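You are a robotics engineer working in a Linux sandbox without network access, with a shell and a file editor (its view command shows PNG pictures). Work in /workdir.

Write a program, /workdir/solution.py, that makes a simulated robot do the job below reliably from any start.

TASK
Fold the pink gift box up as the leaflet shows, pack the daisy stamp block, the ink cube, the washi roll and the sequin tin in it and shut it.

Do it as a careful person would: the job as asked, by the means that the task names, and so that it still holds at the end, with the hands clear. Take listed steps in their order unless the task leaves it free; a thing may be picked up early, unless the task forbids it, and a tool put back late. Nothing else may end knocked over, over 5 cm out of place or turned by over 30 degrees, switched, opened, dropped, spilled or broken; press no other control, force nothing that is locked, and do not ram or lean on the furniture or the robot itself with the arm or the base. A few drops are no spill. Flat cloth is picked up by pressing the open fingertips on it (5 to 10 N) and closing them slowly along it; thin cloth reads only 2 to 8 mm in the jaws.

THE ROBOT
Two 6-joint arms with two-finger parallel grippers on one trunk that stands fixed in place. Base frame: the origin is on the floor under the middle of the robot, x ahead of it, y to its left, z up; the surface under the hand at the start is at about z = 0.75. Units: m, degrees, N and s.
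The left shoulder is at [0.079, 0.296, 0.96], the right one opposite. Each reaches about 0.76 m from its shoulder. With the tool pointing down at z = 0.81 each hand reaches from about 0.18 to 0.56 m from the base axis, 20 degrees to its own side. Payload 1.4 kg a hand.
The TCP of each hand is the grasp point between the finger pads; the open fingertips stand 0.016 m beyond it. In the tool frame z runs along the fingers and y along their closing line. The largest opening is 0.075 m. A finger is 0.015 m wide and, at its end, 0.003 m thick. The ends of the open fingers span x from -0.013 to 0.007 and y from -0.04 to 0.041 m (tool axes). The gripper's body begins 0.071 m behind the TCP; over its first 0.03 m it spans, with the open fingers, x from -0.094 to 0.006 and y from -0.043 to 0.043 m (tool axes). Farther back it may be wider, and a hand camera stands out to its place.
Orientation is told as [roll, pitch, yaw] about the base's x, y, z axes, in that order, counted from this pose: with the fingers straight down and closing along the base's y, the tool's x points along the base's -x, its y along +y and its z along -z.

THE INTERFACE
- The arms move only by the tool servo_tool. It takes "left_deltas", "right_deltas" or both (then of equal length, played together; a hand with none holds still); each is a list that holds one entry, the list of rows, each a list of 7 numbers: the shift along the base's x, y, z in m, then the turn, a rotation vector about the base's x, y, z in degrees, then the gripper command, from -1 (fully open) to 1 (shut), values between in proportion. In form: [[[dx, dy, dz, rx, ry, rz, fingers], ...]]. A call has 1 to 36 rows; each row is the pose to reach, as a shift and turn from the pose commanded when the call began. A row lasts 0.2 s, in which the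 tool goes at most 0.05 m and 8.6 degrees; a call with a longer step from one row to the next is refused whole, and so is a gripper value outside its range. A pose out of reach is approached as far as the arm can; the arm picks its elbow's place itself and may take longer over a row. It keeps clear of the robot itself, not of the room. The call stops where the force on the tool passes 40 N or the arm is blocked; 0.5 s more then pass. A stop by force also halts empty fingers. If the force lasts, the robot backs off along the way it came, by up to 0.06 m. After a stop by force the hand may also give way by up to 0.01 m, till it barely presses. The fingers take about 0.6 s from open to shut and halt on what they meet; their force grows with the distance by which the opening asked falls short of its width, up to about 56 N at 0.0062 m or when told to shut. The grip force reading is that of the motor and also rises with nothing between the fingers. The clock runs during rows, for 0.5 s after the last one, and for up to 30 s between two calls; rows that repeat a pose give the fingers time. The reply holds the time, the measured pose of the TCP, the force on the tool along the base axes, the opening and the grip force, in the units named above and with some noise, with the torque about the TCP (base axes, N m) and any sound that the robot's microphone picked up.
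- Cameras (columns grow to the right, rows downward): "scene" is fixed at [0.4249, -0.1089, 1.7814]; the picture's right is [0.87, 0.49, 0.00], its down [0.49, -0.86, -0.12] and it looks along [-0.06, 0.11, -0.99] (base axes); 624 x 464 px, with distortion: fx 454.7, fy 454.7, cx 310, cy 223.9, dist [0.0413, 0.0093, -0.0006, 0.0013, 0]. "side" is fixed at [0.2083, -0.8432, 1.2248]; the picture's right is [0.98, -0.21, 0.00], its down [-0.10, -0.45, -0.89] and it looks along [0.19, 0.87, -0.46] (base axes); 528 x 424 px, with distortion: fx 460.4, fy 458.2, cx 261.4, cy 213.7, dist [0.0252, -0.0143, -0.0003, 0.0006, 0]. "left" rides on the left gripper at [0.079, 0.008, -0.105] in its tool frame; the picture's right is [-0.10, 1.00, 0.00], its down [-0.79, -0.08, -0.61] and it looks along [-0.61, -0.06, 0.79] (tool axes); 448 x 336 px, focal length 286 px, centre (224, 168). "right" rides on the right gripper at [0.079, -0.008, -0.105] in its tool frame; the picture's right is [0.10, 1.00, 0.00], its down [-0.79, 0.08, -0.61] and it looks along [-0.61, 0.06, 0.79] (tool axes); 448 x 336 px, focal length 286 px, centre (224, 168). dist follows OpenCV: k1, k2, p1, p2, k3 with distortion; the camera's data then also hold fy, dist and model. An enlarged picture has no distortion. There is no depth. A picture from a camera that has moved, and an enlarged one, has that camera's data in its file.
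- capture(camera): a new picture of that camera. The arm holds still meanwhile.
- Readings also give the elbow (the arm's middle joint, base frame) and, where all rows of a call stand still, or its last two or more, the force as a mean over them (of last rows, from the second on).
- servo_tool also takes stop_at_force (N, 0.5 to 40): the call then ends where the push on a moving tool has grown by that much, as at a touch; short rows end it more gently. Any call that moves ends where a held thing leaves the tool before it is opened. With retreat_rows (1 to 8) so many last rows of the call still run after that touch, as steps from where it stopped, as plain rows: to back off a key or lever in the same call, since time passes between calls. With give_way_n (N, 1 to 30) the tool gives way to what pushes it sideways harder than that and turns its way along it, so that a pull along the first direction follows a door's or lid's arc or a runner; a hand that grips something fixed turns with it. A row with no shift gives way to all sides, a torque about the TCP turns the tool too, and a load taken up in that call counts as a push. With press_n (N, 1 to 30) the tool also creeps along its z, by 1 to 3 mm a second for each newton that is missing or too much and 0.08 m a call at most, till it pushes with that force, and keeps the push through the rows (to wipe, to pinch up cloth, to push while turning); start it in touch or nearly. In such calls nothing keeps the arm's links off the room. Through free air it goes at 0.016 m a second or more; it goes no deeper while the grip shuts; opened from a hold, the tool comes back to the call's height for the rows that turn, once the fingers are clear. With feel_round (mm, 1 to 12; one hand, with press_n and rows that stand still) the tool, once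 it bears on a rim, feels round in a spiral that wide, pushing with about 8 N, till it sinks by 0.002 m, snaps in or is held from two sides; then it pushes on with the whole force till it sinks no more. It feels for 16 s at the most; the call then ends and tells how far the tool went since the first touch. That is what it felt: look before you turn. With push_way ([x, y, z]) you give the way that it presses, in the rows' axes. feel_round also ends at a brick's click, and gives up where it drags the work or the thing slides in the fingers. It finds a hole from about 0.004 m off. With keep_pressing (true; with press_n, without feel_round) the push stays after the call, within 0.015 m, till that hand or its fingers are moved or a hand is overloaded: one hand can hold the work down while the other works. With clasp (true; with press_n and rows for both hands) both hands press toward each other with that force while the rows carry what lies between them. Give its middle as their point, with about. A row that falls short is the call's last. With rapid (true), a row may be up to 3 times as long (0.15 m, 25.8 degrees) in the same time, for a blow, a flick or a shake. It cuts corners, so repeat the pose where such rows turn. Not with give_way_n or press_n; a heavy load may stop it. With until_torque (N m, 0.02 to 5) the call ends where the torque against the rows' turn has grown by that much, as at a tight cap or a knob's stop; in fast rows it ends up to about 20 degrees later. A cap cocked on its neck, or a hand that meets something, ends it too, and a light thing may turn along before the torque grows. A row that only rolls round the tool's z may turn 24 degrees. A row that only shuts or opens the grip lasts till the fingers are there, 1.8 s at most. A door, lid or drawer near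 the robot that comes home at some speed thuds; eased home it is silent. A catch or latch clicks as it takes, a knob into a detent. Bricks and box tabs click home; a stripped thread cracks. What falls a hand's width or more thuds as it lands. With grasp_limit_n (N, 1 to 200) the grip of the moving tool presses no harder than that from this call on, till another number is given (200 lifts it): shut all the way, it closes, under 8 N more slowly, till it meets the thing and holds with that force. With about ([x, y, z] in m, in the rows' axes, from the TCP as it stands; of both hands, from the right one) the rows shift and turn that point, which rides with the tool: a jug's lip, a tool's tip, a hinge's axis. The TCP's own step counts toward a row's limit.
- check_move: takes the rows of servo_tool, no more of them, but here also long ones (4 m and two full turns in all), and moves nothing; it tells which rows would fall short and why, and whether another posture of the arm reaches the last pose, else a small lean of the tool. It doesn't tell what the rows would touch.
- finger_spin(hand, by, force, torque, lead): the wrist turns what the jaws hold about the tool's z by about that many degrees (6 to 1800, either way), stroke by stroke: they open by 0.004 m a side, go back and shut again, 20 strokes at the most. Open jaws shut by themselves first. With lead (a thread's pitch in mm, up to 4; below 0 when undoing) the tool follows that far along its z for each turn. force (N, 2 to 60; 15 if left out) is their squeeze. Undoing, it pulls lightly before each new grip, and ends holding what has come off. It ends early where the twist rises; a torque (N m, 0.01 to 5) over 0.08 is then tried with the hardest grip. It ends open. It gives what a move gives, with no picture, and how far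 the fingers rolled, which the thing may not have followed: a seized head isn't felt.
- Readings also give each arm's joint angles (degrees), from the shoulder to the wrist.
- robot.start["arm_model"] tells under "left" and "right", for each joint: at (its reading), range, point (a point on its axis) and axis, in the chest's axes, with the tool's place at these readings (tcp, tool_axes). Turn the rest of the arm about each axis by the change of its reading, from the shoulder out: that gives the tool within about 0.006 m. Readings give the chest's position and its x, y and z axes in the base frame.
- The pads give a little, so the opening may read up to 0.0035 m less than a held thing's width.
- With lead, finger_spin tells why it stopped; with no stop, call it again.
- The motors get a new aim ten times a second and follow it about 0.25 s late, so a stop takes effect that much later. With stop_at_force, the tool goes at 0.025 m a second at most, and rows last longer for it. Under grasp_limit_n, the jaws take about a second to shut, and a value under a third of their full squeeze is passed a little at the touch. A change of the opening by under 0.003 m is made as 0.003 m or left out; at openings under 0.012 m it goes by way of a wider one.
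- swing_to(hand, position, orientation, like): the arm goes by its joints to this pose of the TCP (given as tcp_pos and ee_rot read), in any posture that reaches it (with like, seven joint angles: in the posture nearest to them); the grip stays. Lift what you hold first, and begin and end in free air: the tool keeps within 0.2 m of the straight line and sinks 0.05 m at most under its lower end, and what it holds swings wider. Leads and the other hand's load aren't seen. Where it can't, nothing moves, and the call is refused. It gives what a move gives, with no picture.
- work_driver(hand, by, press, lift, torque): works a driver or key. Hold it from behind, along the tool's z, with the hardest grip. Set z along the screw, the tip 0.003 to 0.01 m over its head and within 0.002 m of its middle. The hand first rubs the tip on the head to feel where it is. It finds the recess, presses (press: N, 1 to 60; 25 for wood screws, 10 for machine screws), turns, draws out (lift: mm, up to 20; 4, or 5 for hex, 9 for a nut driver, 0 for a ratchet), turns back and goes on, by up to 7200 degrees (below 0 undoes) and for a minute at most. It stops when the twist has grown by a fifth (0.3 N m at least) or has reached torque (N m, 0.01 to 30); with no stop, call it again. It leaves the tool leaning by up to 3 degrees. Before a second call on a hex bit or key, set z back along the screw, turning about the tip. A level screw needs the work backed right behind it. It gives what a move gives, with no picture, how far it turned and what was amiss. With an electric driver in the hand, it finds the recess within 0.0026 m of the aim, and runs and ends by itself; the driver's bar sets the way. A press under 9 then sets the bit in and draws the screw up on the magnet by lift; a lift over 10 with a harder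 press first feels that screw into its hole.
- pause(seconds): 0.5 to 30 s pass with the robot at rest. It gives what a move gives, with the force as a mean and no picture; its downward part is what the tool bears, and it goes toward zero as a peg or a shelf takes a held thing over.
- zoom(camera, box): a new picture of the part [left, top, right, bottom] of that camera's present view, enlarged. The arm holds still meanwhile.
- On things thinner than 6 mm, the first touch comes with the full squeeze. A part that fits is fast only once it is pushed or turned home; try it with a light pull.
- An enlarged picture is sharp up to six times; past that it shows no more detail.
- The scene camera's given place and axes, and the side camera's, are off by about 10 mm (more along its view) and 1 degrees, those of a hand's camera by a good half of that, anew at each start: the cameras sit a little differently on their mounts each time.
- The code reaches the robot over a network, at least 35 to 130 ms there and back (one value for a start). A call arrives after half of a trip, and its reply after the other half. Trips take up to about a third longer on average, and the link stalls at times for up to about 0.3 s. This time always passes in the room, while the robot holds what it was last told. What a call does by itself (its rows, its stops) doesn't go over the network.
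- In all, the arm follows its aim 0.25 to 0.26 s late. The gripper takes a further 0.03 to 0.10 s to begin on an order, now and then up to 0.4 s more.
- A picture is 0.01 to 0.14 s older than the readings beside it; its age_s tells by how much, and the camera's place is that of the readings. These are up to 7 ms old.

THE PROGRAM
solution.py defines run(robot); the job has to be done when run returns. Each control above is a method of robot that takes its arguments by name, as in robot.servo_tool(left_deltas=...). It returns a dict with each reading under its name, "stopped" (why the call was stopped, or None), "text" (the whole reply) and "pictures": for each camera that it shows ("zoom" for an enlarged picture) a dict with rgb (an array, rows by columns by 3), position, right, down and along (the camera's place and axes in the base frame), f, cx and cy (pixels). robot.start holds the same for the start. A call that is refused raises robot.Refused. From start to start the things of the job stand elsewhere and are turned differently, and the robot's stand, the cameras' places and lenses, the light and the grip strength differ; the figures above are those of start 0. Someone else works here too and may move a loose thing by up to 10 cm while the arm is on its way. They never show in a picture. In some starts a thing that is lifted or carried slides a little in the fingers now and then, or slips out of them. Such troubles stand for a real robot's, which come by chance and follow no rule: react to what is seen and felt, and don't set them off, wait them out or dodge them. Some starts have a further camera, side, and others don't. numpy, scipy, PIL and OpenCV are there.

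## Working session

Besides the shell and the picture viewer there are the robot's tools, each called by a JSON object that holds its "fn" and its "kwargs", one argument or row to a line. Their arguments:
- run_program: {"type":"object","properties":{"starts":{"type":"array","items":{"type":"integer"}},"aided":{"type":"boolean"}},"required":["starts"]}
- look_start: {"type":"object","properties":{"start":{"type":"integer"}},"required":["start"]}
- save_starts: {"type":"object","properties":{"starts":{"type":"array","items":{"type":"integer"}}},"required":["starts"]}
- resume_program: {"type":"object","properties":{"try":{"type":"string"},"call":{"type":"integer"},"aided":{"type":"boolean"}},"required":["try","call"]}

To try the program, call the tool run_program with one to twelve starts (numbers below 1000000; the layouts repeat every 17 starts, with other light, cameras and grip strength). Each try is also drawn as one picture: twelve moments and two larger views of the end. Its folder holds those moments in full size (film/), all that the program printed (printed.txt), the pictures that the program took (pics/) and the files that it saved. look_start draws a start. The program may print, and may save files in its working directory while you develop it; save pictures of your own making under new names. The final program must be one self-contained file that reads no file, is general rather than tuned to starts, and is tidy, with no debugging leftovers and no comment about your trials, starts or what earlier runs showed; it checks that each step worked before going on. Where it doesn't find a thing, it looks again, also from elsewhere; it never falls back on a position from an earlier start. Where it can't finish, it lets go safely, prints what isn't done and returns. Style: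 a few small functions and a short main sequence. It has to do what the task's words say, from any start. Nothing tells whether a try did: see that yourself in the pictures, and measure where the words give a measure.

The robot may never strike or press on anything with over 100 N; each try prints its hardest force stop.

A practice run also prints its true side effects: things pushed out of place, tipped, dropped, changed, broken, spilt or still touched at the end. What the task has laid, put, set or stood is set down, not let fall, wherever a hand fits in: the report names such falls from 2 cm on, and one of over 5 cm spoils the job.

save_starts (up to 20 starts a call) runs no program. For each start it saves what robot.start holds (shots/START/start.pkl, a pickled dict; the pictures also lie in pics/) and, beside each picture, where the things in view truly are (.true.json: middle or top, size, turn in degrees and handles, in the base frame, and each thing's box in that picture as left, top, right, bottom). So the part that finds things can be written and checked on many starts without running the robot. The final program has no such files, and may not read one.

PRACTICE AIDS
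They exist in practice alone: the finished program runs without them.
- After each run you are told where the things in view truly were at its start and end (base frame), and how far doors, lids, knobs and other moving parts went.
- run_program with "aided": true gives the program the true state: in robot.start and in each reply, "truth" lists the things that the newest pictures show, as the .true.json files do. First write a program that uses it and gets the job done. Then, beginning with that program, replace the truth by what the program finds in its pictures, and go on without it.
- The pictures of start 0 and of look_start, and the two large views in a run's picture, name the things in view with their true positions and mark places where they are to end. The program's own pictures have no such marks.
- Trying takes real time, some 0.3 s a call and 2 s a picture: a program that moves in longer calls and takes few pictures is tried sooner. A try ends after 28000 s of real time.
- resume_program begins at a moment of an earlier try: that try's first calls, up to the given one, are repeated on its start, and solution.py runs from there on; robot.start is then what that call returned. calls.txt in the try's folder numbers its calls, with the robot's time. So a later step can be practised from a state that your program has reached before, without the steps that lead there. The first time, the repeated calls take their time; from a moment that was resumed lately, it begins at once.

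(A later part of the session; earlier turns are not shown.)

```bash
cd /workdir && cat src/c_box.py src/d_eye.py
```

```text
# ---------------------------------------------------------------- the box
# In the box's frame x points to the side that is far from the robot, y to the front wall.

def mirrored(half):
    return half + [(-x, y) for x, y in half[::-1]]


def cut_pattern():
    """Each panel's parent, the way it sticks out, its crease's place that way, its outline."""
    panels = {
        "base": (None, Y, 0, mirrored([(96.5, -86.5), (96.5, 86.5)])),
        "front": ("base", Y, 86.5, mirrored([(97.7, 86.5), (97.7, 134.7)])),
        "top": ("front", Y, 134.7, mirrored([(93.5, 134.7), (93.5, 141.3)])),
        "inner": ("top", Y, 141.3, mirrored([(93.5, 141.3), (91, 186.5), (70, 186.5),
                                             (70, 189.3), (36, 189.3), (36, 186.5)])),
        "back": ("base", -Y, 86.5, mirrored([(96.5, -134.7), (96.5, -86.5)])),
        "lid": ("back", -Y, 134.7, mirrored([(92.3, -297.5), (92.3, -134.7)])),
        "flap": ("lid", -Y, 297.5, mirrored([(76, -336.5), (87.5, -297.5)])),
    }
    for s, which in ((1, "far"), (-1, "near")):
        side = f"{which} side"
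        for name, parent, out, crease, outline in (
                ("side", "base", s * X, 96.5, [(96.5, -83.3), (144.5, -83.3), (144.5, 83.3), (96.5, 83.3)]),
                ("front ear", side, Y, 83.3,
                 [(99.5, 83.3), (142.6, 83.3), (142.6, 122), (133, 142.3), (99.5, 142.3)]),
                ("back ear", side, -Y, 83.3,
                 [(99.5, -138.3), (133, -138.3), (142.6, -119), (142.6, -83.3), (99.5, -83.3)]),
                ("wing", "lid", s * X, 92.3, [(92.3, -290), (132, -274.5), (132, -184), (125, -170),
                                              (116, -156), (105, -145.5), (92.3, -140)])):
            panels[f"{which} {name}"] = (parent, out, crease, [(s * x, y) for x, y in outline][::s])
    return panels


PANELS = cut_pattern()
SLOTS = [[(a, 77.5), (a, 81.7), (b, 81.7), (b, 77.5)] for a, b in ((35, 71.2), (-71.2, -35))]
HALF_CARD = 1.5


def inside(outline, points):
    a = np.array(outline)
    d, y = np.roll(a, -1, 0) - a, points[:, 1, None] - a[:, 1]
    crossed = ((y < 0) != (y < d[:, 1])) & (points[:, 0, None] < a[:, 0] + y * d[:, 0] / (d[:, 1] + 1e-9))
    return crossed.sum(1) % 2 == 1


def rim_points():
    """Points round all panels: place, outward normal, panel number, whether the edge is cut."""
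    outlines = [panel[3] for panel in PANELS.values()]
    found = []
    for number, outline in [*enumerate(outlines), *((0, slot) for slot in SLOTS)]:
        corners = np.c_[outline, np.zeros(len(outline))]
        for a, edge in zip(corners, np.roll(corners, -1, 0) - corners):
            n = int(norm(edge) / 4)
            found += [(a + edge * (k + 0.5) / n, np.cross(edge, Z) / norm(edge), number) for k in range(n)]
    points, normals, numbers = map(np.array, zip(*found))
    beyond = sum(inside(outline, points + 0.2 * normals).astype(int) for outline in outlines + SLOTS)
    return points, normals, numbers, beyond != 1


RIM, RIM_NORMAL, RIM_PANEL, RIM_CUT = rim_points()


def panel_poses(place, angles):
    poses = {None: place @ pose(HALF_CARD * Z)}
    for name, (parent, out, crease, _) in PANELS.items():
        poses[name] = poses[parent] @ about(crease * out, np.cross(out, Z), angles[name])
    return np.array([poses[name] for name in PANELS])


# ---------------------------------------------------------------- seeing

class View:
    """A picture, with the place of its camera and maps for finding the card's edges."""

    def __init__(self, picture, camera):
        self.rgb, self.camera = picture["rgb"], camera
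        self.focal, self.centre = picture["f"], np.array([picture["cx"], picture["cy"]])
        r, g, b = cv2.GaussianBlur(self.rgb.astype(np.float32), (0, 0), 0.7).transpose(2, 0, 1)
        self.tint = 0.65 * r + 0.35 * b - g
        self.pink = self.tint / (g + 20)
        dark = cv2.morphologyEx(np.uint8(r < 62), cv2.MORPH_OPEN, np.ones((7, 7)))
        self.clear = 1 - cv2.dilate(dark, np.ones((9, 9))).astype(np.float32)

    def hide(self, joints):
        """Leave out what an arm with these joints covers."""
        joints = apply(inv(self.camera), joints)
        for link in zip(joints, joints[1:]):
            width = 100 * self.focal / np.mean(link, 0)[2]
            cv2.polylines(self.clear, [np.int32(self.pixels(np.array(link)))], False, 0, int(width))

    def pixels(self, points):
        """Where points given in the camera's frame appear."""
        return points[..., :2] / np.maximum(points[..., 2:], 1) * self.focal + self.centre

    def nearest_edges(self, pixels, normals, reach):
        """How far along each normal the pink ends; very far where it does not."""
        t = np.arange(-reach - 3, reach + 3.1, 0.5)
        line = pixels[:, None] + normals[:, None] * t[:, None]
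        tint, pink, clear = (sample(image, line) for image in (self.tint, self.pink, self.clear))
        drop = 1 - (0.6 * tint[:, 8:-4] + 0.4 * tint[:, 10:-2]) / np.maximum(tint[:, 2:-10], 1)
        slope = tint[:, 4:-8] - tint[:, 8:-4]
        good = (slope >= np.roll(slope, 1, 1)) & (slope > np.roll(slope, -1, 1)) & (slope > 2)
        good &= (pink[:, :-12] > 0.1) & (clear[:, 6:-6] + clear[:, 12:] > 1.99) & (drop > 0.3)
        merit = good * (1 + np.minimum(drop, 0.8) - 0.5 * abs(t[6:-6]) / reach)
        near = merit.argmax(1)[:, None] + np.arange(3, 9)
        weight = np.take_along_axis(np.maximum(-np.diff(tint), 1e-6), near, 1)
        return np.where(good.any(1), (weight * t[near]).sum(1) / weight.sum(1) + 0.25, 1e4)


def sample(image, pixels):
    return cv2.remap(image, np.float32(pixels - 0.5), None, cv2.INTER_LINEAR)


def on_rim(poses, offset=0):
    """The rim points on the faces that the camera sees; poses and points are in its frame."""
    facing = -np.sign((poses[:, :3, 2] * poses[:, :3, 3]).sum(1))
    points = RIM + offset + HALF_CARD * facing[RIM_PANEL, None] * Z
    return np.einsum("nij,nj->ni", poses[RIM_PANEL, :3, :3], points) + poses[RIM_PANEL, :3, 3]


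def card_depth(poses, points):
    """At what fraction of the way to each point the line of sight first meets card."""
    depth = np.full(len(points), np.inf)
    for back, panel in zip(inv(poses), PANELS.values()):
        rays = points @ back[:3, :3].T
        t = (np.sign(back[2, 3]) * HALF_CARD - back[2, 3]) / (rays[:, 2] + 1e-9)
        met = (t > 0) & inside(panel[3], back[:3, 3] + rays * t[:, None])
        depth[met] = np.minimum(depth, t)[met]
    return depth


def measure_edges(view, poses, reach):
    """The rim points that should show as an edge: number, pixel, normal, offset of the edge seen."""
    points, outer = on_rim(poses), on_rim(poses, 4 * RIM_NORMAL)
    pixels = view.pixels(points)
    normals = (view.pixels(on_rim(poses, np.cross(Z, RIM_NORMAL))) - pixels) @ [[0, -1], [1, 0]]
    normals /= norm(normals, axis=1)[:, None] + 1e-9
    width = ((view.pixels(outer) - pixels) * normals).sum(1)
    normals *= np.sign(width)[:, None]
    cut_shows = RIM_CUT & (((outer - points) * points).sum(1) < -norm(points, axis=1))
    shown = (card_depth(poses, points) > 1 - 2 / norm(points, axis=1)) & (points[:, 2] > 30)
    shown &= (cut_shows | np.isinf(card_depth(poses, outer))) & (abs(width) > 0.5)
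    shown = np.flatnonzero(shown & (sample(view.clear, pixels[None])[0] > 0.99))
    offsets = view.nearest_edges(pixels[shown], normals[shown], reach) if len(shown) else np.zeros(0)
    return shown, pixels[shown], normals[shown], offsets


def fit_edges(views, model, spread, x, reaches):
    """Fit x so that model(x), the panel poses in each view's frame, lies on the edges seen.

    Returns x and a score: the edges met less half of those missed.
    """
    for reach in reaches:
        now, moved = model(x), [model(x + 0.01 * e) for e in np.eye(len(x))]
        J, offsets = [], []
        for k, view in enumerate(views):
            shown, pixels, normals, offset = measure_edges(view, now[k], reach)
            J.append([((view.pixels(on_rim(m[k])[shown]) - pixels) * normals).sum(1) * 100 for m in moved])
            offsets.append(offset)
        J, offsets, step = np.hstack(J).T, np.hstack(offsets), 0 * x
        for sharpness in range(2, 8):
            weight = (2 / reach / (1 + ((offsets - J @ step) * sharpness / reach) ** 2)) ** 2
            known = J.T @ (J * weight[:, None]) + np.diag(spread ** -2.0)
            step = np.linalg.solve(known, J.T @ (weight * offsets) - x / spread ** 2)
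        x = x + step
    met = abs(offsets - J @ step) < 1.5
    return x, met.sum() - 0.5 * (~met).sum()


CELL = 4
GRID = np.stack(np.meshgrid(np.arange(0, 900, CELL), np.arange(-800, 600, CELL), [0], indexing="ij"), -1)[:, :, 0]


def from_above(view, image, height, grid=GRID):
    return sample(image, view.pixels(apply(inv(view.camera), grid + height * Z)))


# How far the scene camera, then each view from a hand, may be shifted and turned.
CAMERA_SPREAD = [1, 1, 0.1, 0.01, 0.01, 0.01] + [1.5, 1.5, 1.5, 0.4, 0.4, 0.4] * 2
# Creases that move together, and how they may stand.
STATES = {"front": [("front", "top", "inner"), (0, 0, 0), (0, 16, 0), (25, 16, 0), (50, 16, 0),
                    (52, 55, 10), (52, 55, 55), (90, 82, 97)],
          "lid": [("lid", "back", "flap"), (94, 88, 86), (86, 89, 90), (75, 89, 80),
                  *((lid, back, 70) for lid in (0, 20, 40, 60) for back in (35, 60, 85))]}


class Bench:
    """The robot's arms and cameras, and what is known of the box."""

    def __init__(self, robot):
        self.robot, self.left, self.right = robot, Arm(robot, "left"), Arm(robot, "right")
        self.left.other, self.right.other = self.right, self.left
        self.scene, self.scene_fix = robot.start["pictures"]["scene"], np.eye(4)
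        self.place, self.angles = np.eye(4), dict.fromkeys(PANELS, 0.0)

    def scene_view(self, points=None):
        """An undistorted picture from the scene camera, enlarged to the given points."""
        size = np.array(self.scene["rgb"].shape[1::-1])
        corners = np.array([0 * size, size])
        if points is not None:
            whole = View(self.scene, self.scene_fix @ stated_pose(self.scene))
            pixels = whole.pixels(apply(inv(whole.camera), points))
            corners = np.clip([pixels.min(0) - 25, pixels.max(0) + 25], [[0], [40]], [size - 40, size])
        picture = self.robot.zoom(camera="scene", box=corners.astype(int).ravel().tolist())["pictures"]["zoom"]
        view = View(picture, self.scene_fix @ stated_pose(picture))
        for arm in self.left, self.right:
            view.hide(arm.chain(arm.q)[1][1:4])
        return view

    def hand_view(self, arm):
        picture = self.robot.capture(camera=arm.name)["pictures"][arm.name]
        posture = arm.solve(stated_pose(picture) @ inv(arm.stated_mount), arm.q, False)[0], arm.way
        view = View(picture, arm.true_camera(*posture, arm.errors))
        view.posture = posture
        return view

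    def crease(self, name):
        """A frame on a panel's crease: x points into the parent panel, z out of its inner face."""
        parent, out, distance, _ = PANELS[name]
        T = panel_poses(self.place, self.angles)[list(PANELS).index(parent)]
        return T @ pose(distance * out, np.c_[-out, np.cross(out, Z), Z])

    def middle(self, name):
        return on_rim(panel_poses(self.place, self.angles))[RIM_PANEL == list(PANELS).index(name)].mean(0)

    def search(self, view, turns=180):
        """Where the box lies roughly, by its shape from above."""
        seen = np.float32(from_above(view, view.pink, 3) > 0.15) - 0.5 * from_above(view, view.clear, 3)
        slant = (self.place - view.camera)[:2, 3] / view.camera[2, 3]
        matches = []
        for yaw in yaw_of(self.place) + np.arange(-turns, turns, 4):
            shape = np.zeros((181, 181), np.float32)
            for T, panel in zip(panel_poses(pose(R=turn(Z, yaw)), self.angles), PANELS.values()):
                corners = panel[3] @ T[:3, :2].T + T[:3, 3]
                cv2.fillPoly(shape, [np.int32((corners[:, :2] + corners[:, 2:] * slant)[:, ::-1] / CELL + 90.5)], 1)
            overlap = cv2.filter2D(seen, -1, shape, borderType=cv2.BORDER_CONSTANT)
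            matches.append((overlap.max(), yaw, overlap.argmax()))
        _, yaw, cell = max(matches)
        return pose(GRID.reshape(-1, 3)[cell], turn(Z, yaw))

    def guesses(self, name):
        """How a crease, and those that move with it, may stand."""
        if name in STATES:
            return [dict(zip(STATES[name][0], state)) for state in STATES[name][1:]]
        parent = PANELS[name][0]
        return [{name: angle, **({parent: self.angles[parent]} if "ear" in name else {})} for angle in range(0, 106, 10)]

    def fit(self, views, place, guess):
        """The score, place and crease angles of the box that fits the views best, near a guess."""
        angles = {**self.angles, **guess}
        names = [name for name in PANELS if name in guess or "ear" in name or angles[name] > 5]
        spread = np.r_[20, 20, 8, [12 if name in guess else 3 for name in names], CAMERA_SPREAD[:6 * len(views)]]

        def box(x):
            changed = {name: angles[name] + change for name, change in zip(names, x[3:])}
            return place @ pose((x[0], x[1], 0), turn(Z, x[2])), {**angles, **changed}

        def model(x):
            poses, errors = panel_poses(*box(x)), x[3 + len(names):].reshape(-1, 6)
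            return [inv(view.camera @ nudge(error)) @ poses for view, error in zip(views, errors)]

        x, score = fit_edges(views, model, spread, 0 * spread, (30, 20, 12, 7, 4, 3))
        place, angles = box(x)
        self.last_x = {**getattr(self, 'last_x', {}), score: x[9 + len(names):]}  #dev
        return score, place, {name: angles[name] for name in guess}

    def look(self, name=None, *hand_views):
        """Measure where the box lies and how far a crease is folded, from above and from the hands."""
        views = [self.scene_view(on_rim(panel_poses(self.place, self.angles))), *hand_views]
        keep('look', views=[(cv2.imencode('.jpg', v.rgb, [1, 97])[1].ravel(), v.focal, v.centre, v.camera) for v in views], place=self.place, angles=dict(self.angles), name=name, truth=self.robot.truth, to_mine=getattr(self, 'to_mine', None), joints=[a.chain(a.q)[1] for a in (self.left, self.right)])  #dev
        self.last_x = {}  #dev
        found = self.search(views[0], 32)
        places = [self.place, found] if norm(between(self.place, found)) > 20 else [self.place]
        if len(places) > 1: log('  elsewhere?', between(self.place, found))  #dev
        fits = [self.fit(views, place, guess) for place in places for guess in (self.guesses(name) if name else [{}])]
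        score, place, angles = max(fits, key=lambda fit: fit[0])
        if score < 20:
            log('  look#%d low' % _kept[0], score)  #dev
            raise Stuck("the box is not seen as it should be")
        self.place = place
        self.angles.update(angles)
        report(self, list(angles), score, self.last_x[score])  #dev

    def let_go(self):
        """Take both hands off the work. A hand that is held up on its way tries once more."""
        for move in Arm.ease, Arm.park, Arm.park:
            for arm in self.left, self.right:
                with suppress(Stuck):
                    move(arm)


def find_blank(bench):
    """Find the flat blank exactly, and true the scene camera up on it."""
    view = bench.scene_view(apply(bench.place, RIM))

    def place(x):
        return bench.place @ pose((x[0], x[1], 0), turn(Z, x[2]))

    x, score = fit_edges([view], lambda x: [inv(view.camera @ nudge(x[3:])) @ panel_poses(place(x), bench.angles)],
                         np.r_[50, 50, 20, 10, 10, 20, 1, 1, 0.5], np.zeros(9), (20, 12, 7, 4, 3, 3))
    log('blank', place(x)[:2, 3], x, score)  #dev
    if score < 150:
        raise Stuck("the flat box was not found")
    bench.place, bench.scene_fix = place(x), view.camera @ nudge(x[3:]) @ inv(view.camera) @ bench.scene_fix


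def true_mount(views, mount):
    """Where the camera sits on the hand, from where it sees the corners of the open fingertips."""
    corners = np.array([[6.4, -38.7, 15], [6.4, 38.7, 15]])
    red = np.float32(np.percentile([view.rgb[..., 0] for view in views], 60, axis=0))
    window = np.stack(np.meshgrid(np.arange(-35, 35, 0.25), np.arange(-45, 45, 0.25)), -1)

    def expected(x):
        return views[0].pixels(apply(inv(pose(x[:3], turn(Z, x[3])) @ mount), corners))

    seen = []
    for pixel in expected(np.zeros(4)):
        patch = sample(red, pixel + window)
        parts = cv2.connectedComponents(np.uint8(patch < (patch[-1].min() + np.median(patch[:40])) / 2))[1]
        finger = parts == parts[-1, patch[-1].argmin()]
        top = finger.any(1).argmax()
        seen.append(pixel + [window[top, finger[top + 6], 0].mean(), window[top, 0, 1]])
    x = least_squares(lambda x: (expected(x) - seen).ravel(), np.zeros(4)).x
    log('mount', x)  #dev
    return pose(x[:3], turn(Z, x[3])) @ mount


def calibrate(bench, arm, viewpoints):
    """Learn from views of the flat blank how far the arm's readings are off."""
    place, flat, views = bench.place, panel_poses(bench.place, bench.angles), []
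    for at, R in viewpoints:
        arm.travel(np.eye(4), at, R, 75, height=90)
        views.append(bench.hand_view(arm))
    arm.park()
    bench.look()
    if norm(between(place, bench.place)) > 2.5:
        raise Stuck("the box was moved")
    arm.mount = true_mount(views, arm.mount)

    def refit(errors, count, reaches):
        def model(x):
            return [inv(arm.true_camera(*view.posture, x)) @ flat for view in views[:count]]
        errors, score = fit_edges(views[:count], model, ERROR_SPREAD, errors, reaches)
        return score, tuple(errors)

    wrist_errors = [np.r_[0, 0, 0, a, b, np.zeros(19)] for a in (-5, 0, 5) for b in (-4, 0, 4)]
    score, errors = max(refit(errors, 2, (40, 30, 20, 12, 7, 4)) for errors in wrist_errors)
    for count in range(3, len(views) + 1):
        score, errors = refit(np.array(errors), count, (25, 12, 6, 3))
        log(score, end=' ')  #dev
    log('cal', arm.name, np.array(errors))  #dev
    if score < 70 * len(views):
        raise Stuck(f"the {arm.name} hand could not be trued up")
    arm.errors = np.array(errors)


# Log ratios red/green and green/blue, counted from those of the table.
COLOURS = {"table": (0, 0), "board": (0.14, 0.26), "card": (0.36, -0.08), "card in shade": (0.6, 0.05),
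           "daisy stamp block": (0.28, 0.32), "sequin tin": (0.07, 0.5),
           "ink cube": (-0.36, -0.42), "washi roll": (-0.33, 0.4)}
# Width of each thing, and how far down from its top it keeps its colour.
THINGS = {"daisy stamp block": (45, 14), "ink cube": (34, 9), "washi roll": (46, 19), "sequin tin": (42, 0)}
SQUARE, TOP = ("daisy stamp block", "ink cube"), 28


def colour_mask(view, name):
    logs = np.log(cv2.GaussianBlur(np.float32(view.rgb), (0, 0), 0.8) + 8)
    ratios = logs[..., :2] - logs[..., 1:]

    def commonest(colour):
        lit = ratios[view.clear > 0]
        for spread in (0.12, 0.08, 0.06, 0.04, 0.04):
            colour = np.median([colour, *lit[norm(lit - colour, axis=1) < spread][::20]], axis=0)
        return colour

    ratios -= commonest((0.05, 0.09))
    ratios *= np.clip(norm(COLOURS["board"]) / norm(commonest(COLOURS["board"])), 0.8, 1.3)
    nearest = np.argmin([norm(ratios - colour, axis=2) for colour in COLOURS.values()], 0)
    return np.float32(nearest == list(COLOURS).index(name))


def find_thing(view, name):
    """The pose of a thing's foot, or None where it is not seen whole."""
    width, depth = THINGS[name]
    mask = colour_mask(view, name)
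    cell = cv2.blur(from_above(view, mask, TOP), (width // CELL,) * 2).argmax()
    patch = (GRID[:121, :121] - GRID[60, 60]) / CELL + GRID.reshape(-1, 3)[cell]
    foot = np.ones(patch.shape[:2], np.uint8)
    for height in (TOP, TOP - depth):
        seen = cv2.blur(from_above(view, mask, height, patch), (3, 3)) > 0.5
        seen = cv2.morphologyEx(np.uint8(seen), cv2.MORPH_CLOSE, np.ones((9, 9)))
        outlines = cv2.findContours(seen, cv2.RETR_EXTERNAL, cv2.CHAIN_APPROX_NONE)[0]
        if not outlines:
            return None
        foot *= cv2.fillConvexPoly(0 * seen, cv2.convexHull(max(outlines, key=len)), 1)
    if not 0.5 < foot.sum() / width ** 2 < 1.35:
        return None
    points = patch[foot > 0]
    return pose(points.mean(0), turn(Z, cv2.minAreaRect(np.float32(points[:, :2]))[2]))


def find_room(bench):
    """Find the table's near edge and the board. Away from the robot, the table is free as far as the blank lies."""
    view, (x, y) = bench.scene_view(), bench.place[:2, 3]
    shade = np.log(from_above(view, np.float32(view.rgb[..., 1]), 0) + 10)[:, abs(GRID[0, :, 1] - y) < 350]
    steps, places = np.median(abs(shade[2:] - shade[:-2]), axis=1), GRID[1:-1, 0, 0]
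    steps *= (x - 300 < places) & (places < x - 155)
    bench.edge = places[steps > 0.5 * steps.max()].max()
    bench.far = apply(bench.place, RIM)[:, 0].max()
    wood = np.uint8(cv2.blur(from_above(view, colour_mask(view, "board"), 8), (3, 3)) > 0.4)
    near = (GRID[..., 0] > bench.edge) & (norm(GRID - apply(bench.place, 300 * Y), axis=2) < 400)
    _, parts, stats, _ = cv2.connectedComponentsWithStats(wood * near)
    if len(stats) < 2:
        raise Stuck("the board with the things was not found")
    bench.board = GRID[parts == 1 + stats[1:, cv2.CC_STAT_AREA].argmax()][:, :2]
    log('room', bench.edge, round(bench.far), len(bench.board), bench.board.mean(0), bench.board[bench.board[:, 1].argmin()])  #dev
```

```bash
cd /workdir && cat src/dev.py mk.py lg.sh ld.py dg.py ed.py; ls runs | tail -20
```

```text
import pickle, time, base64, zlib, traceback
_log = open('log.txt', 'w'); _rows = open('rows.txt', 'w'); _t0 = time.time(); _kept = [0]; _B = []
np.set_printoptions(linewidth=220, suppress=True, precision=1)
def log(*a, **k): print(*a, file=_log, flush=True, **k)
def keep(kind, **data):
    _kept[0] += 1
    if KEEP: pickle.dump(data, open('%s_%03d.pkl' % (kind, _kept[0]), 'wb'))
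def remarks(r):
    extra = [l for l in r['text'].split('\n') if not l.startswith(('time', 'left_', 'right_', 'chest', 'stops so far', 'left joints', 'right joints'))]
    if extra: log('TEXT', extra)
def short(n): return ''.join(w[0] for w in n.split()) if ' ' in n else n
def true_angles(robot):
    out = {}
    for t in robot.truth:
        if 'now' in t:
            n = t['name'].replace('pink gift box ', '').replace('right', 'near').replace('left', 'far').replace('lid ', '').replace(' wall', '').replace('wall ', '')
            out[n] = t['now']
    return out
def true_box(b):
    t = [t for t in b.robot.truth if t['name'] == 'pink gift box']
    if not t: return None
    T = pose(world(t[0]['centre']) - 1.5 * Z, turn(Z, t[0]['yaw'] - 180))
    if not hasattr(b, 'to_mine'): b.to_mine = b.place @ inv(T)
    d = between(np.eye(4), inv(b.place) @ b.to_mine @ T)
    return np.r_[d[[0, 1, 2, 5]], t[0]['tilt']].round().astype(int)
def cheat(b):
    b.robot.capture(camera='scene')
    b.angles.update({k: v for k, v in true_angles(b.robot).items() if k in b.angles})
    t = [t for t in b.robot.truth if t['name'] == 'pink gift box']
    b.place = b.to_mine @ pose(world(t[0]['centre']) * [1, 1, 0], turn(Z, t[0]['yaw'] - 180)); b.place[2, 3] = 0
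    log('cheat', b.place[:2, 3], rotvec(b.place[:3, :3])[2].round(), ' '.join('%s:%.0f' % (short(k), v) for k, v in b.angles.items() if abs(v) > 1))
def report(b, names, score, x):
    ta = true_angles(b.robot); off = true_box(b)
    log('  look#%d' % _kept[0], b.place[:2, 3].round(), round(rotvec(b.place[:3, :3])[2], 1), 'sc', int(score), 'off', off, ' '.join('%s %.0f(%s)' % (short(n), b.angles[n], ta.get(n, '?')) for n in names), '#cam', x.round(1) if len(x) and (abs(x) / CAMERA_SPREAD[6:6 + len(x)]).max() > 1.5 else '')
    if off is not None:
        if norm(off[:2]) > 6 or abs(off[3]) > 3: log('WRONG place')
        for n in names:
            if abs(ta.get(n, b.angles[n]) - b.angles[n]) > (3 if b.angles[n] > 60 or ta.get(n, 0) > 60 else 7): log('WRONG', n)
def show(b, arm, tag='', half=0, cam='side', at=None):
    b = _B[0]; p = arm.at(); F = arm.frame[:3, :3].T
    if half and PICS:
        c = b.robot.cams.get(cam) or b.robot.cams['scene']; cam = cam if cam in b.robot.cams else 'scene'
        d = apply(inv(stated_pose(c)), apply(arm.frame, p + 10 * Z if at is None else at)); x, y = d[:2] / d[2] * c['f'] + [c['cx'], c['cy']]; w = half / d[2] * c['f']; H, W = c['shape']
        try: b.robot.zoom(camera=cam, box=[int(max(0, x - w)), int(max(0, y - w * H / W)), int(min(W, x + w)), int(min(H, y + w * H / W))]); _kept[0] += 1; cv2.imwrite('s_%03d.png' % _kept[0], cv2.putText(b.robot.last['pictures']['zoom']['rgb'][..., ::-1].copy(), str(tag), (5, 35), 0, 1.2, (0, 255, 255), 2))
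        except b.robot.Refused as e: log(e)
    log(tag, arm.name[0], p.round().astype(int), 'e', (p - arm.aim()[:3, 3]).round().astype(int), 'F', (F @ arm.read('ft_force')).round().astype(int), 'Ty%.1f' % (F @ arm.read('torque'))[1], 'o%.0f/%.0f' % (arm.opening(), arm.read('grasp_force')),
        'box', true_box(b), ' '.join('%s:%.0f' % (short(k), v) for k, v in sorted(true_angles(b.robot).items()) if abs(v - b.robot.shown.get(k, 0)) > 0.9))
    b.robot.shown.update({k: v for k, v in true_angles(b.robot).items() if abs(v - b.robot.shown.get(k, 0)) > 0.9})
class Spy:
    def __init__(s, robot):
        s.r = robot; s.start = robot.start; s.Refused = robot.Refused; s.n = 0; s.truth = robot.start.get('truth', []); s.shown = {}
        s.cams = {k: {**{a: b for a, b in v.items() if a != 'rgb'}, 'shape': v['rgb'].shape[:2]} for k, v in robot.start.get('pictures', {}).items()}
    def __getattr__(s, k):
        def f(**a):
            s.n += 1; prev = s.__dict__.get('last', {}); s.last = getattr(s.r, k)(**a)
            if k == 'servo_tool':
                h = 'left' if 'left_deltas' in a else 'right'
                print(s.n, h, s.last['time'], s.last['stopped'], '\n', np.array(a[h + '_deltas'][0]) * [1e3, 1e3, 1e3, 1, 1, 1, 1], '\n', *[s.last[h + '_' + x] for x in ('tcp_pos', 'ee_rot', 'joint angles', 'ft_force')], file=_rows, flush=True)
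            pass; s.truth = s.last.get('truth') or s.truth; s.time = s.last.get('time', s.__dict__.get('time', 0)); return s.last
        return f
def save(b, i):
    arm = lambda a: {**a.__dict__, 'robot': None, 'other': None, 'reply': {k: v for k, v in a.reply.items() if k.startswith(('left', 'right'))}}
    d = {**b.__dict__, 'robot': (b.robot.n, b.robot.cams), 'left': arm(b.left), 'right': arm(b.right), 'scene': {**b.scene, 'rgb': 0 * b.scene['rgb']}}
    open('ck_%d.txt' % i, 'w').write('%d\n' % b.robot.n + base64.b64encode(zlib.compress(pickle.dumps(d))).decode())
def run(robot):
    robot = Spy(robot)
    if STATE:
        d = pickle.loads(zlib.decompress(base64.b64decode(STATE))); b = Bench.__new__(Bench); b.__dict__.update(d); robot.n, robot.cams = d['robot']; b.robot = robot
        for h in ('left', 'right'): a = Arm.__new__(Arm); a.__dict__.update(d[h]); a.robot = robot; a.low[2] = 38; setattr(b, h, a); a.__dict__.setdefault('last_row', (a.command, 1 - a.gap / 37.5)); a.__dict__.setdefault('squeeze', 25)
        b.left.other, b.right.other = b.right, b.left; b.left.reply = b.right.reply = robot.start if 'left_tcp_pos' in robot.start else b.left.reply
    else: b = Bench(robot)
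    _B[:] = [b]
    for i, step in list(enumerate(STEPS.values()))[FIRST:LAST + 1]:
        name = step.__name__
        try: step(b)
        except Exception as e: log('FAILED', name, repr(e), re.sub(r'[ ~^]{6,}', ' ', traceback.format_exc())[-500:] if not isinstance(e, Stuck) else ''); b.let_go(); break
        save(b, i + 1); log('== done', i, name, 'call', robot.n, 'sim', round(robot.time), 'real', round(time.time() - _t0))
#!/usr/bin/env python3
"""mk.py first last [run]  : dev build ; mk.py final"""
import sys,glob,os
src=''.join(open(f).read() for f in sorted(glob.glob('/workdir/src/[a-z]_*.py')))
if sys.argv[1]=='final':
    src=''.join(l for l in src.splitlines(True) if not l.rstrip().endswith('#dev'))
else:
    a,b=int(sys.argv[1]),int(sys.argv[2]); state=''
    if a:
        d=glob.glob(f'/workdir/runs/{sys.argv[3]}*')[0]; n,state=open(f'{d}/ck_{a}.txt').read().split('\n'); print('resume',os.path.basename(d),n)
    src+=f"\nCHEAT={os.environ.get('CHEAT',0)}\nFIRST,LAST,STATE,PICS,KEEP={a},{b},{state!r},{os.environ.get('PICS',1)},{os.environ.get('KEEP',1)}\n"+open('/workdir/src/dev.py').read()
if os.environ.get('EXP'): src+=open('/workdir/exp.py').read()+'\nSTEPS=dict.fromkeys(range(FIRST+1),exp)\n'
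compile(src,'solution.py','exec'); open('/workdir/solution.py','w').write(src)
#!/bin/bash
# lg.sh runprefix [from] [to] [head]
f=$(ls -d /workdir/runs/$1*|head -1)/log.txt
if [ -n "$2" ]; then sed -n "/== done $2/,/== done $3/p" $f; else cat $f; fi | cut -c1-200 | sed 's/Ty[-0-9.]* //; s/  */ /g; s/box \[[- 01]*\]//; s/; the commanded.*//; s/#cam.*//; s/(the readings.*//' | head -${4:-200}
import pickle,zlib,base64,numpy as np,os,re,glob,sys,time,cv2
os.makedirs('/tmp/smoke',exist_ok=True); os.chdir('/tmp/smoke')
G={}; exec(open('/workdir/solution.py').read(),G); globals().update(G)
def load(run,i):
    d=pickle.loads(zlib.decompress(base64.b64decode(open(f'/workdir/runs/{run}/ck_{i}.txt').read().split('\n')[1])))
    b=Bench.__new__(Bench); b.__dict__.update(d)
    for h in('left','right'): a=Arm.__new__(Arm); a.__dict__.update(d[h]); setattr(b,h,a)
    return b
def calls(run):
    out=[]
    for m in re.finditer(r'^(\d+) (left|right) ([\d.]+) (.*?) \n (\[\[.*?\]\]) \n (.*?)$',open(f'/workdir/runs/{run}/rows.txt').read(),re.M|re.S):
        rows=np.array([float(x) for x in re.findall(r'-?[\d.]+',m[5])]).reshape(-1,7)
        out.append(dict(n=int(m[1]),hand=m[2],t=float(m[3]),stop=m[4],rows=rows,rd=[eval(x) for x in re.findall(r'\[.*?\]',m[6])]))
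    return out
#!/usr/bin/env python3
import sys,glob,re
for d in sorted(glob.glob(f'/workdir/runs/{sys.argv[1]}*')):
    out=[]
    for l in open(d+'/log.txt'):
        l=' '.join(l.split('#cam')[0].split())
        if l.startswith('=='): out.append('|%s@%s|'%(l.split()[2],l.split()[7]))
        elif l.startswith('look'):
            m=re.search(r'\] (\w+ -?\d+\(.*)',l) or re.search(r'None (\w+ -?\d+)\(',l)
            if m: out.append(re.sub(r'\.\d','',m[1]).replace(' ',''))
            elif 'low' in l: out.append(l)
        elif l.startswith('goal'): pass
        elif l.startswith('WRONG'): out.append('WRONG' if 'place' not in l else 'WRONGPLACE')
        elif l.startswith('TEXT'):
            out.append('<left>' if 'left the tool' in l else '<'+re.sub(r"the commanded pose.*|approached as far as the arm can|\(the readings.*?\)",'',l[7:-2])[:130]+'>')
        elif l.startswith(('FAILED','MISHAP','IK','Not done','NOTE')): out.append(l[:260])
    print(d.split('/')[-1],re.sub(r'(IK short \w+ \d+) \[.*?\]( IK short.*?\])*',r'\1',' '.join(out)),'\n')
def sub(p,a,b):
    p='/workdir/src/'+p; s=open(p).read(); assert s.count(a)==1,(p,a[:60],s.count(a)); open(p,'w').write(s.replace(a,b))
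def span(p,a,z,b):
    p='/workdir/src/'+p; s=open(p).read(); i=s.index(a); j=s.index(z,i+1); open(p,'w').write(s[:i]+b+s[j:])
091_start13
091_start14
091_start15
091_start3
091_start4
091_start8
091_start9
092_start8
093_start0
093_start1
093_start11
093_start14
093_start2
093_start3
093_start5
093_start6
093_start7
093_start8
094_start3
095_start3
```

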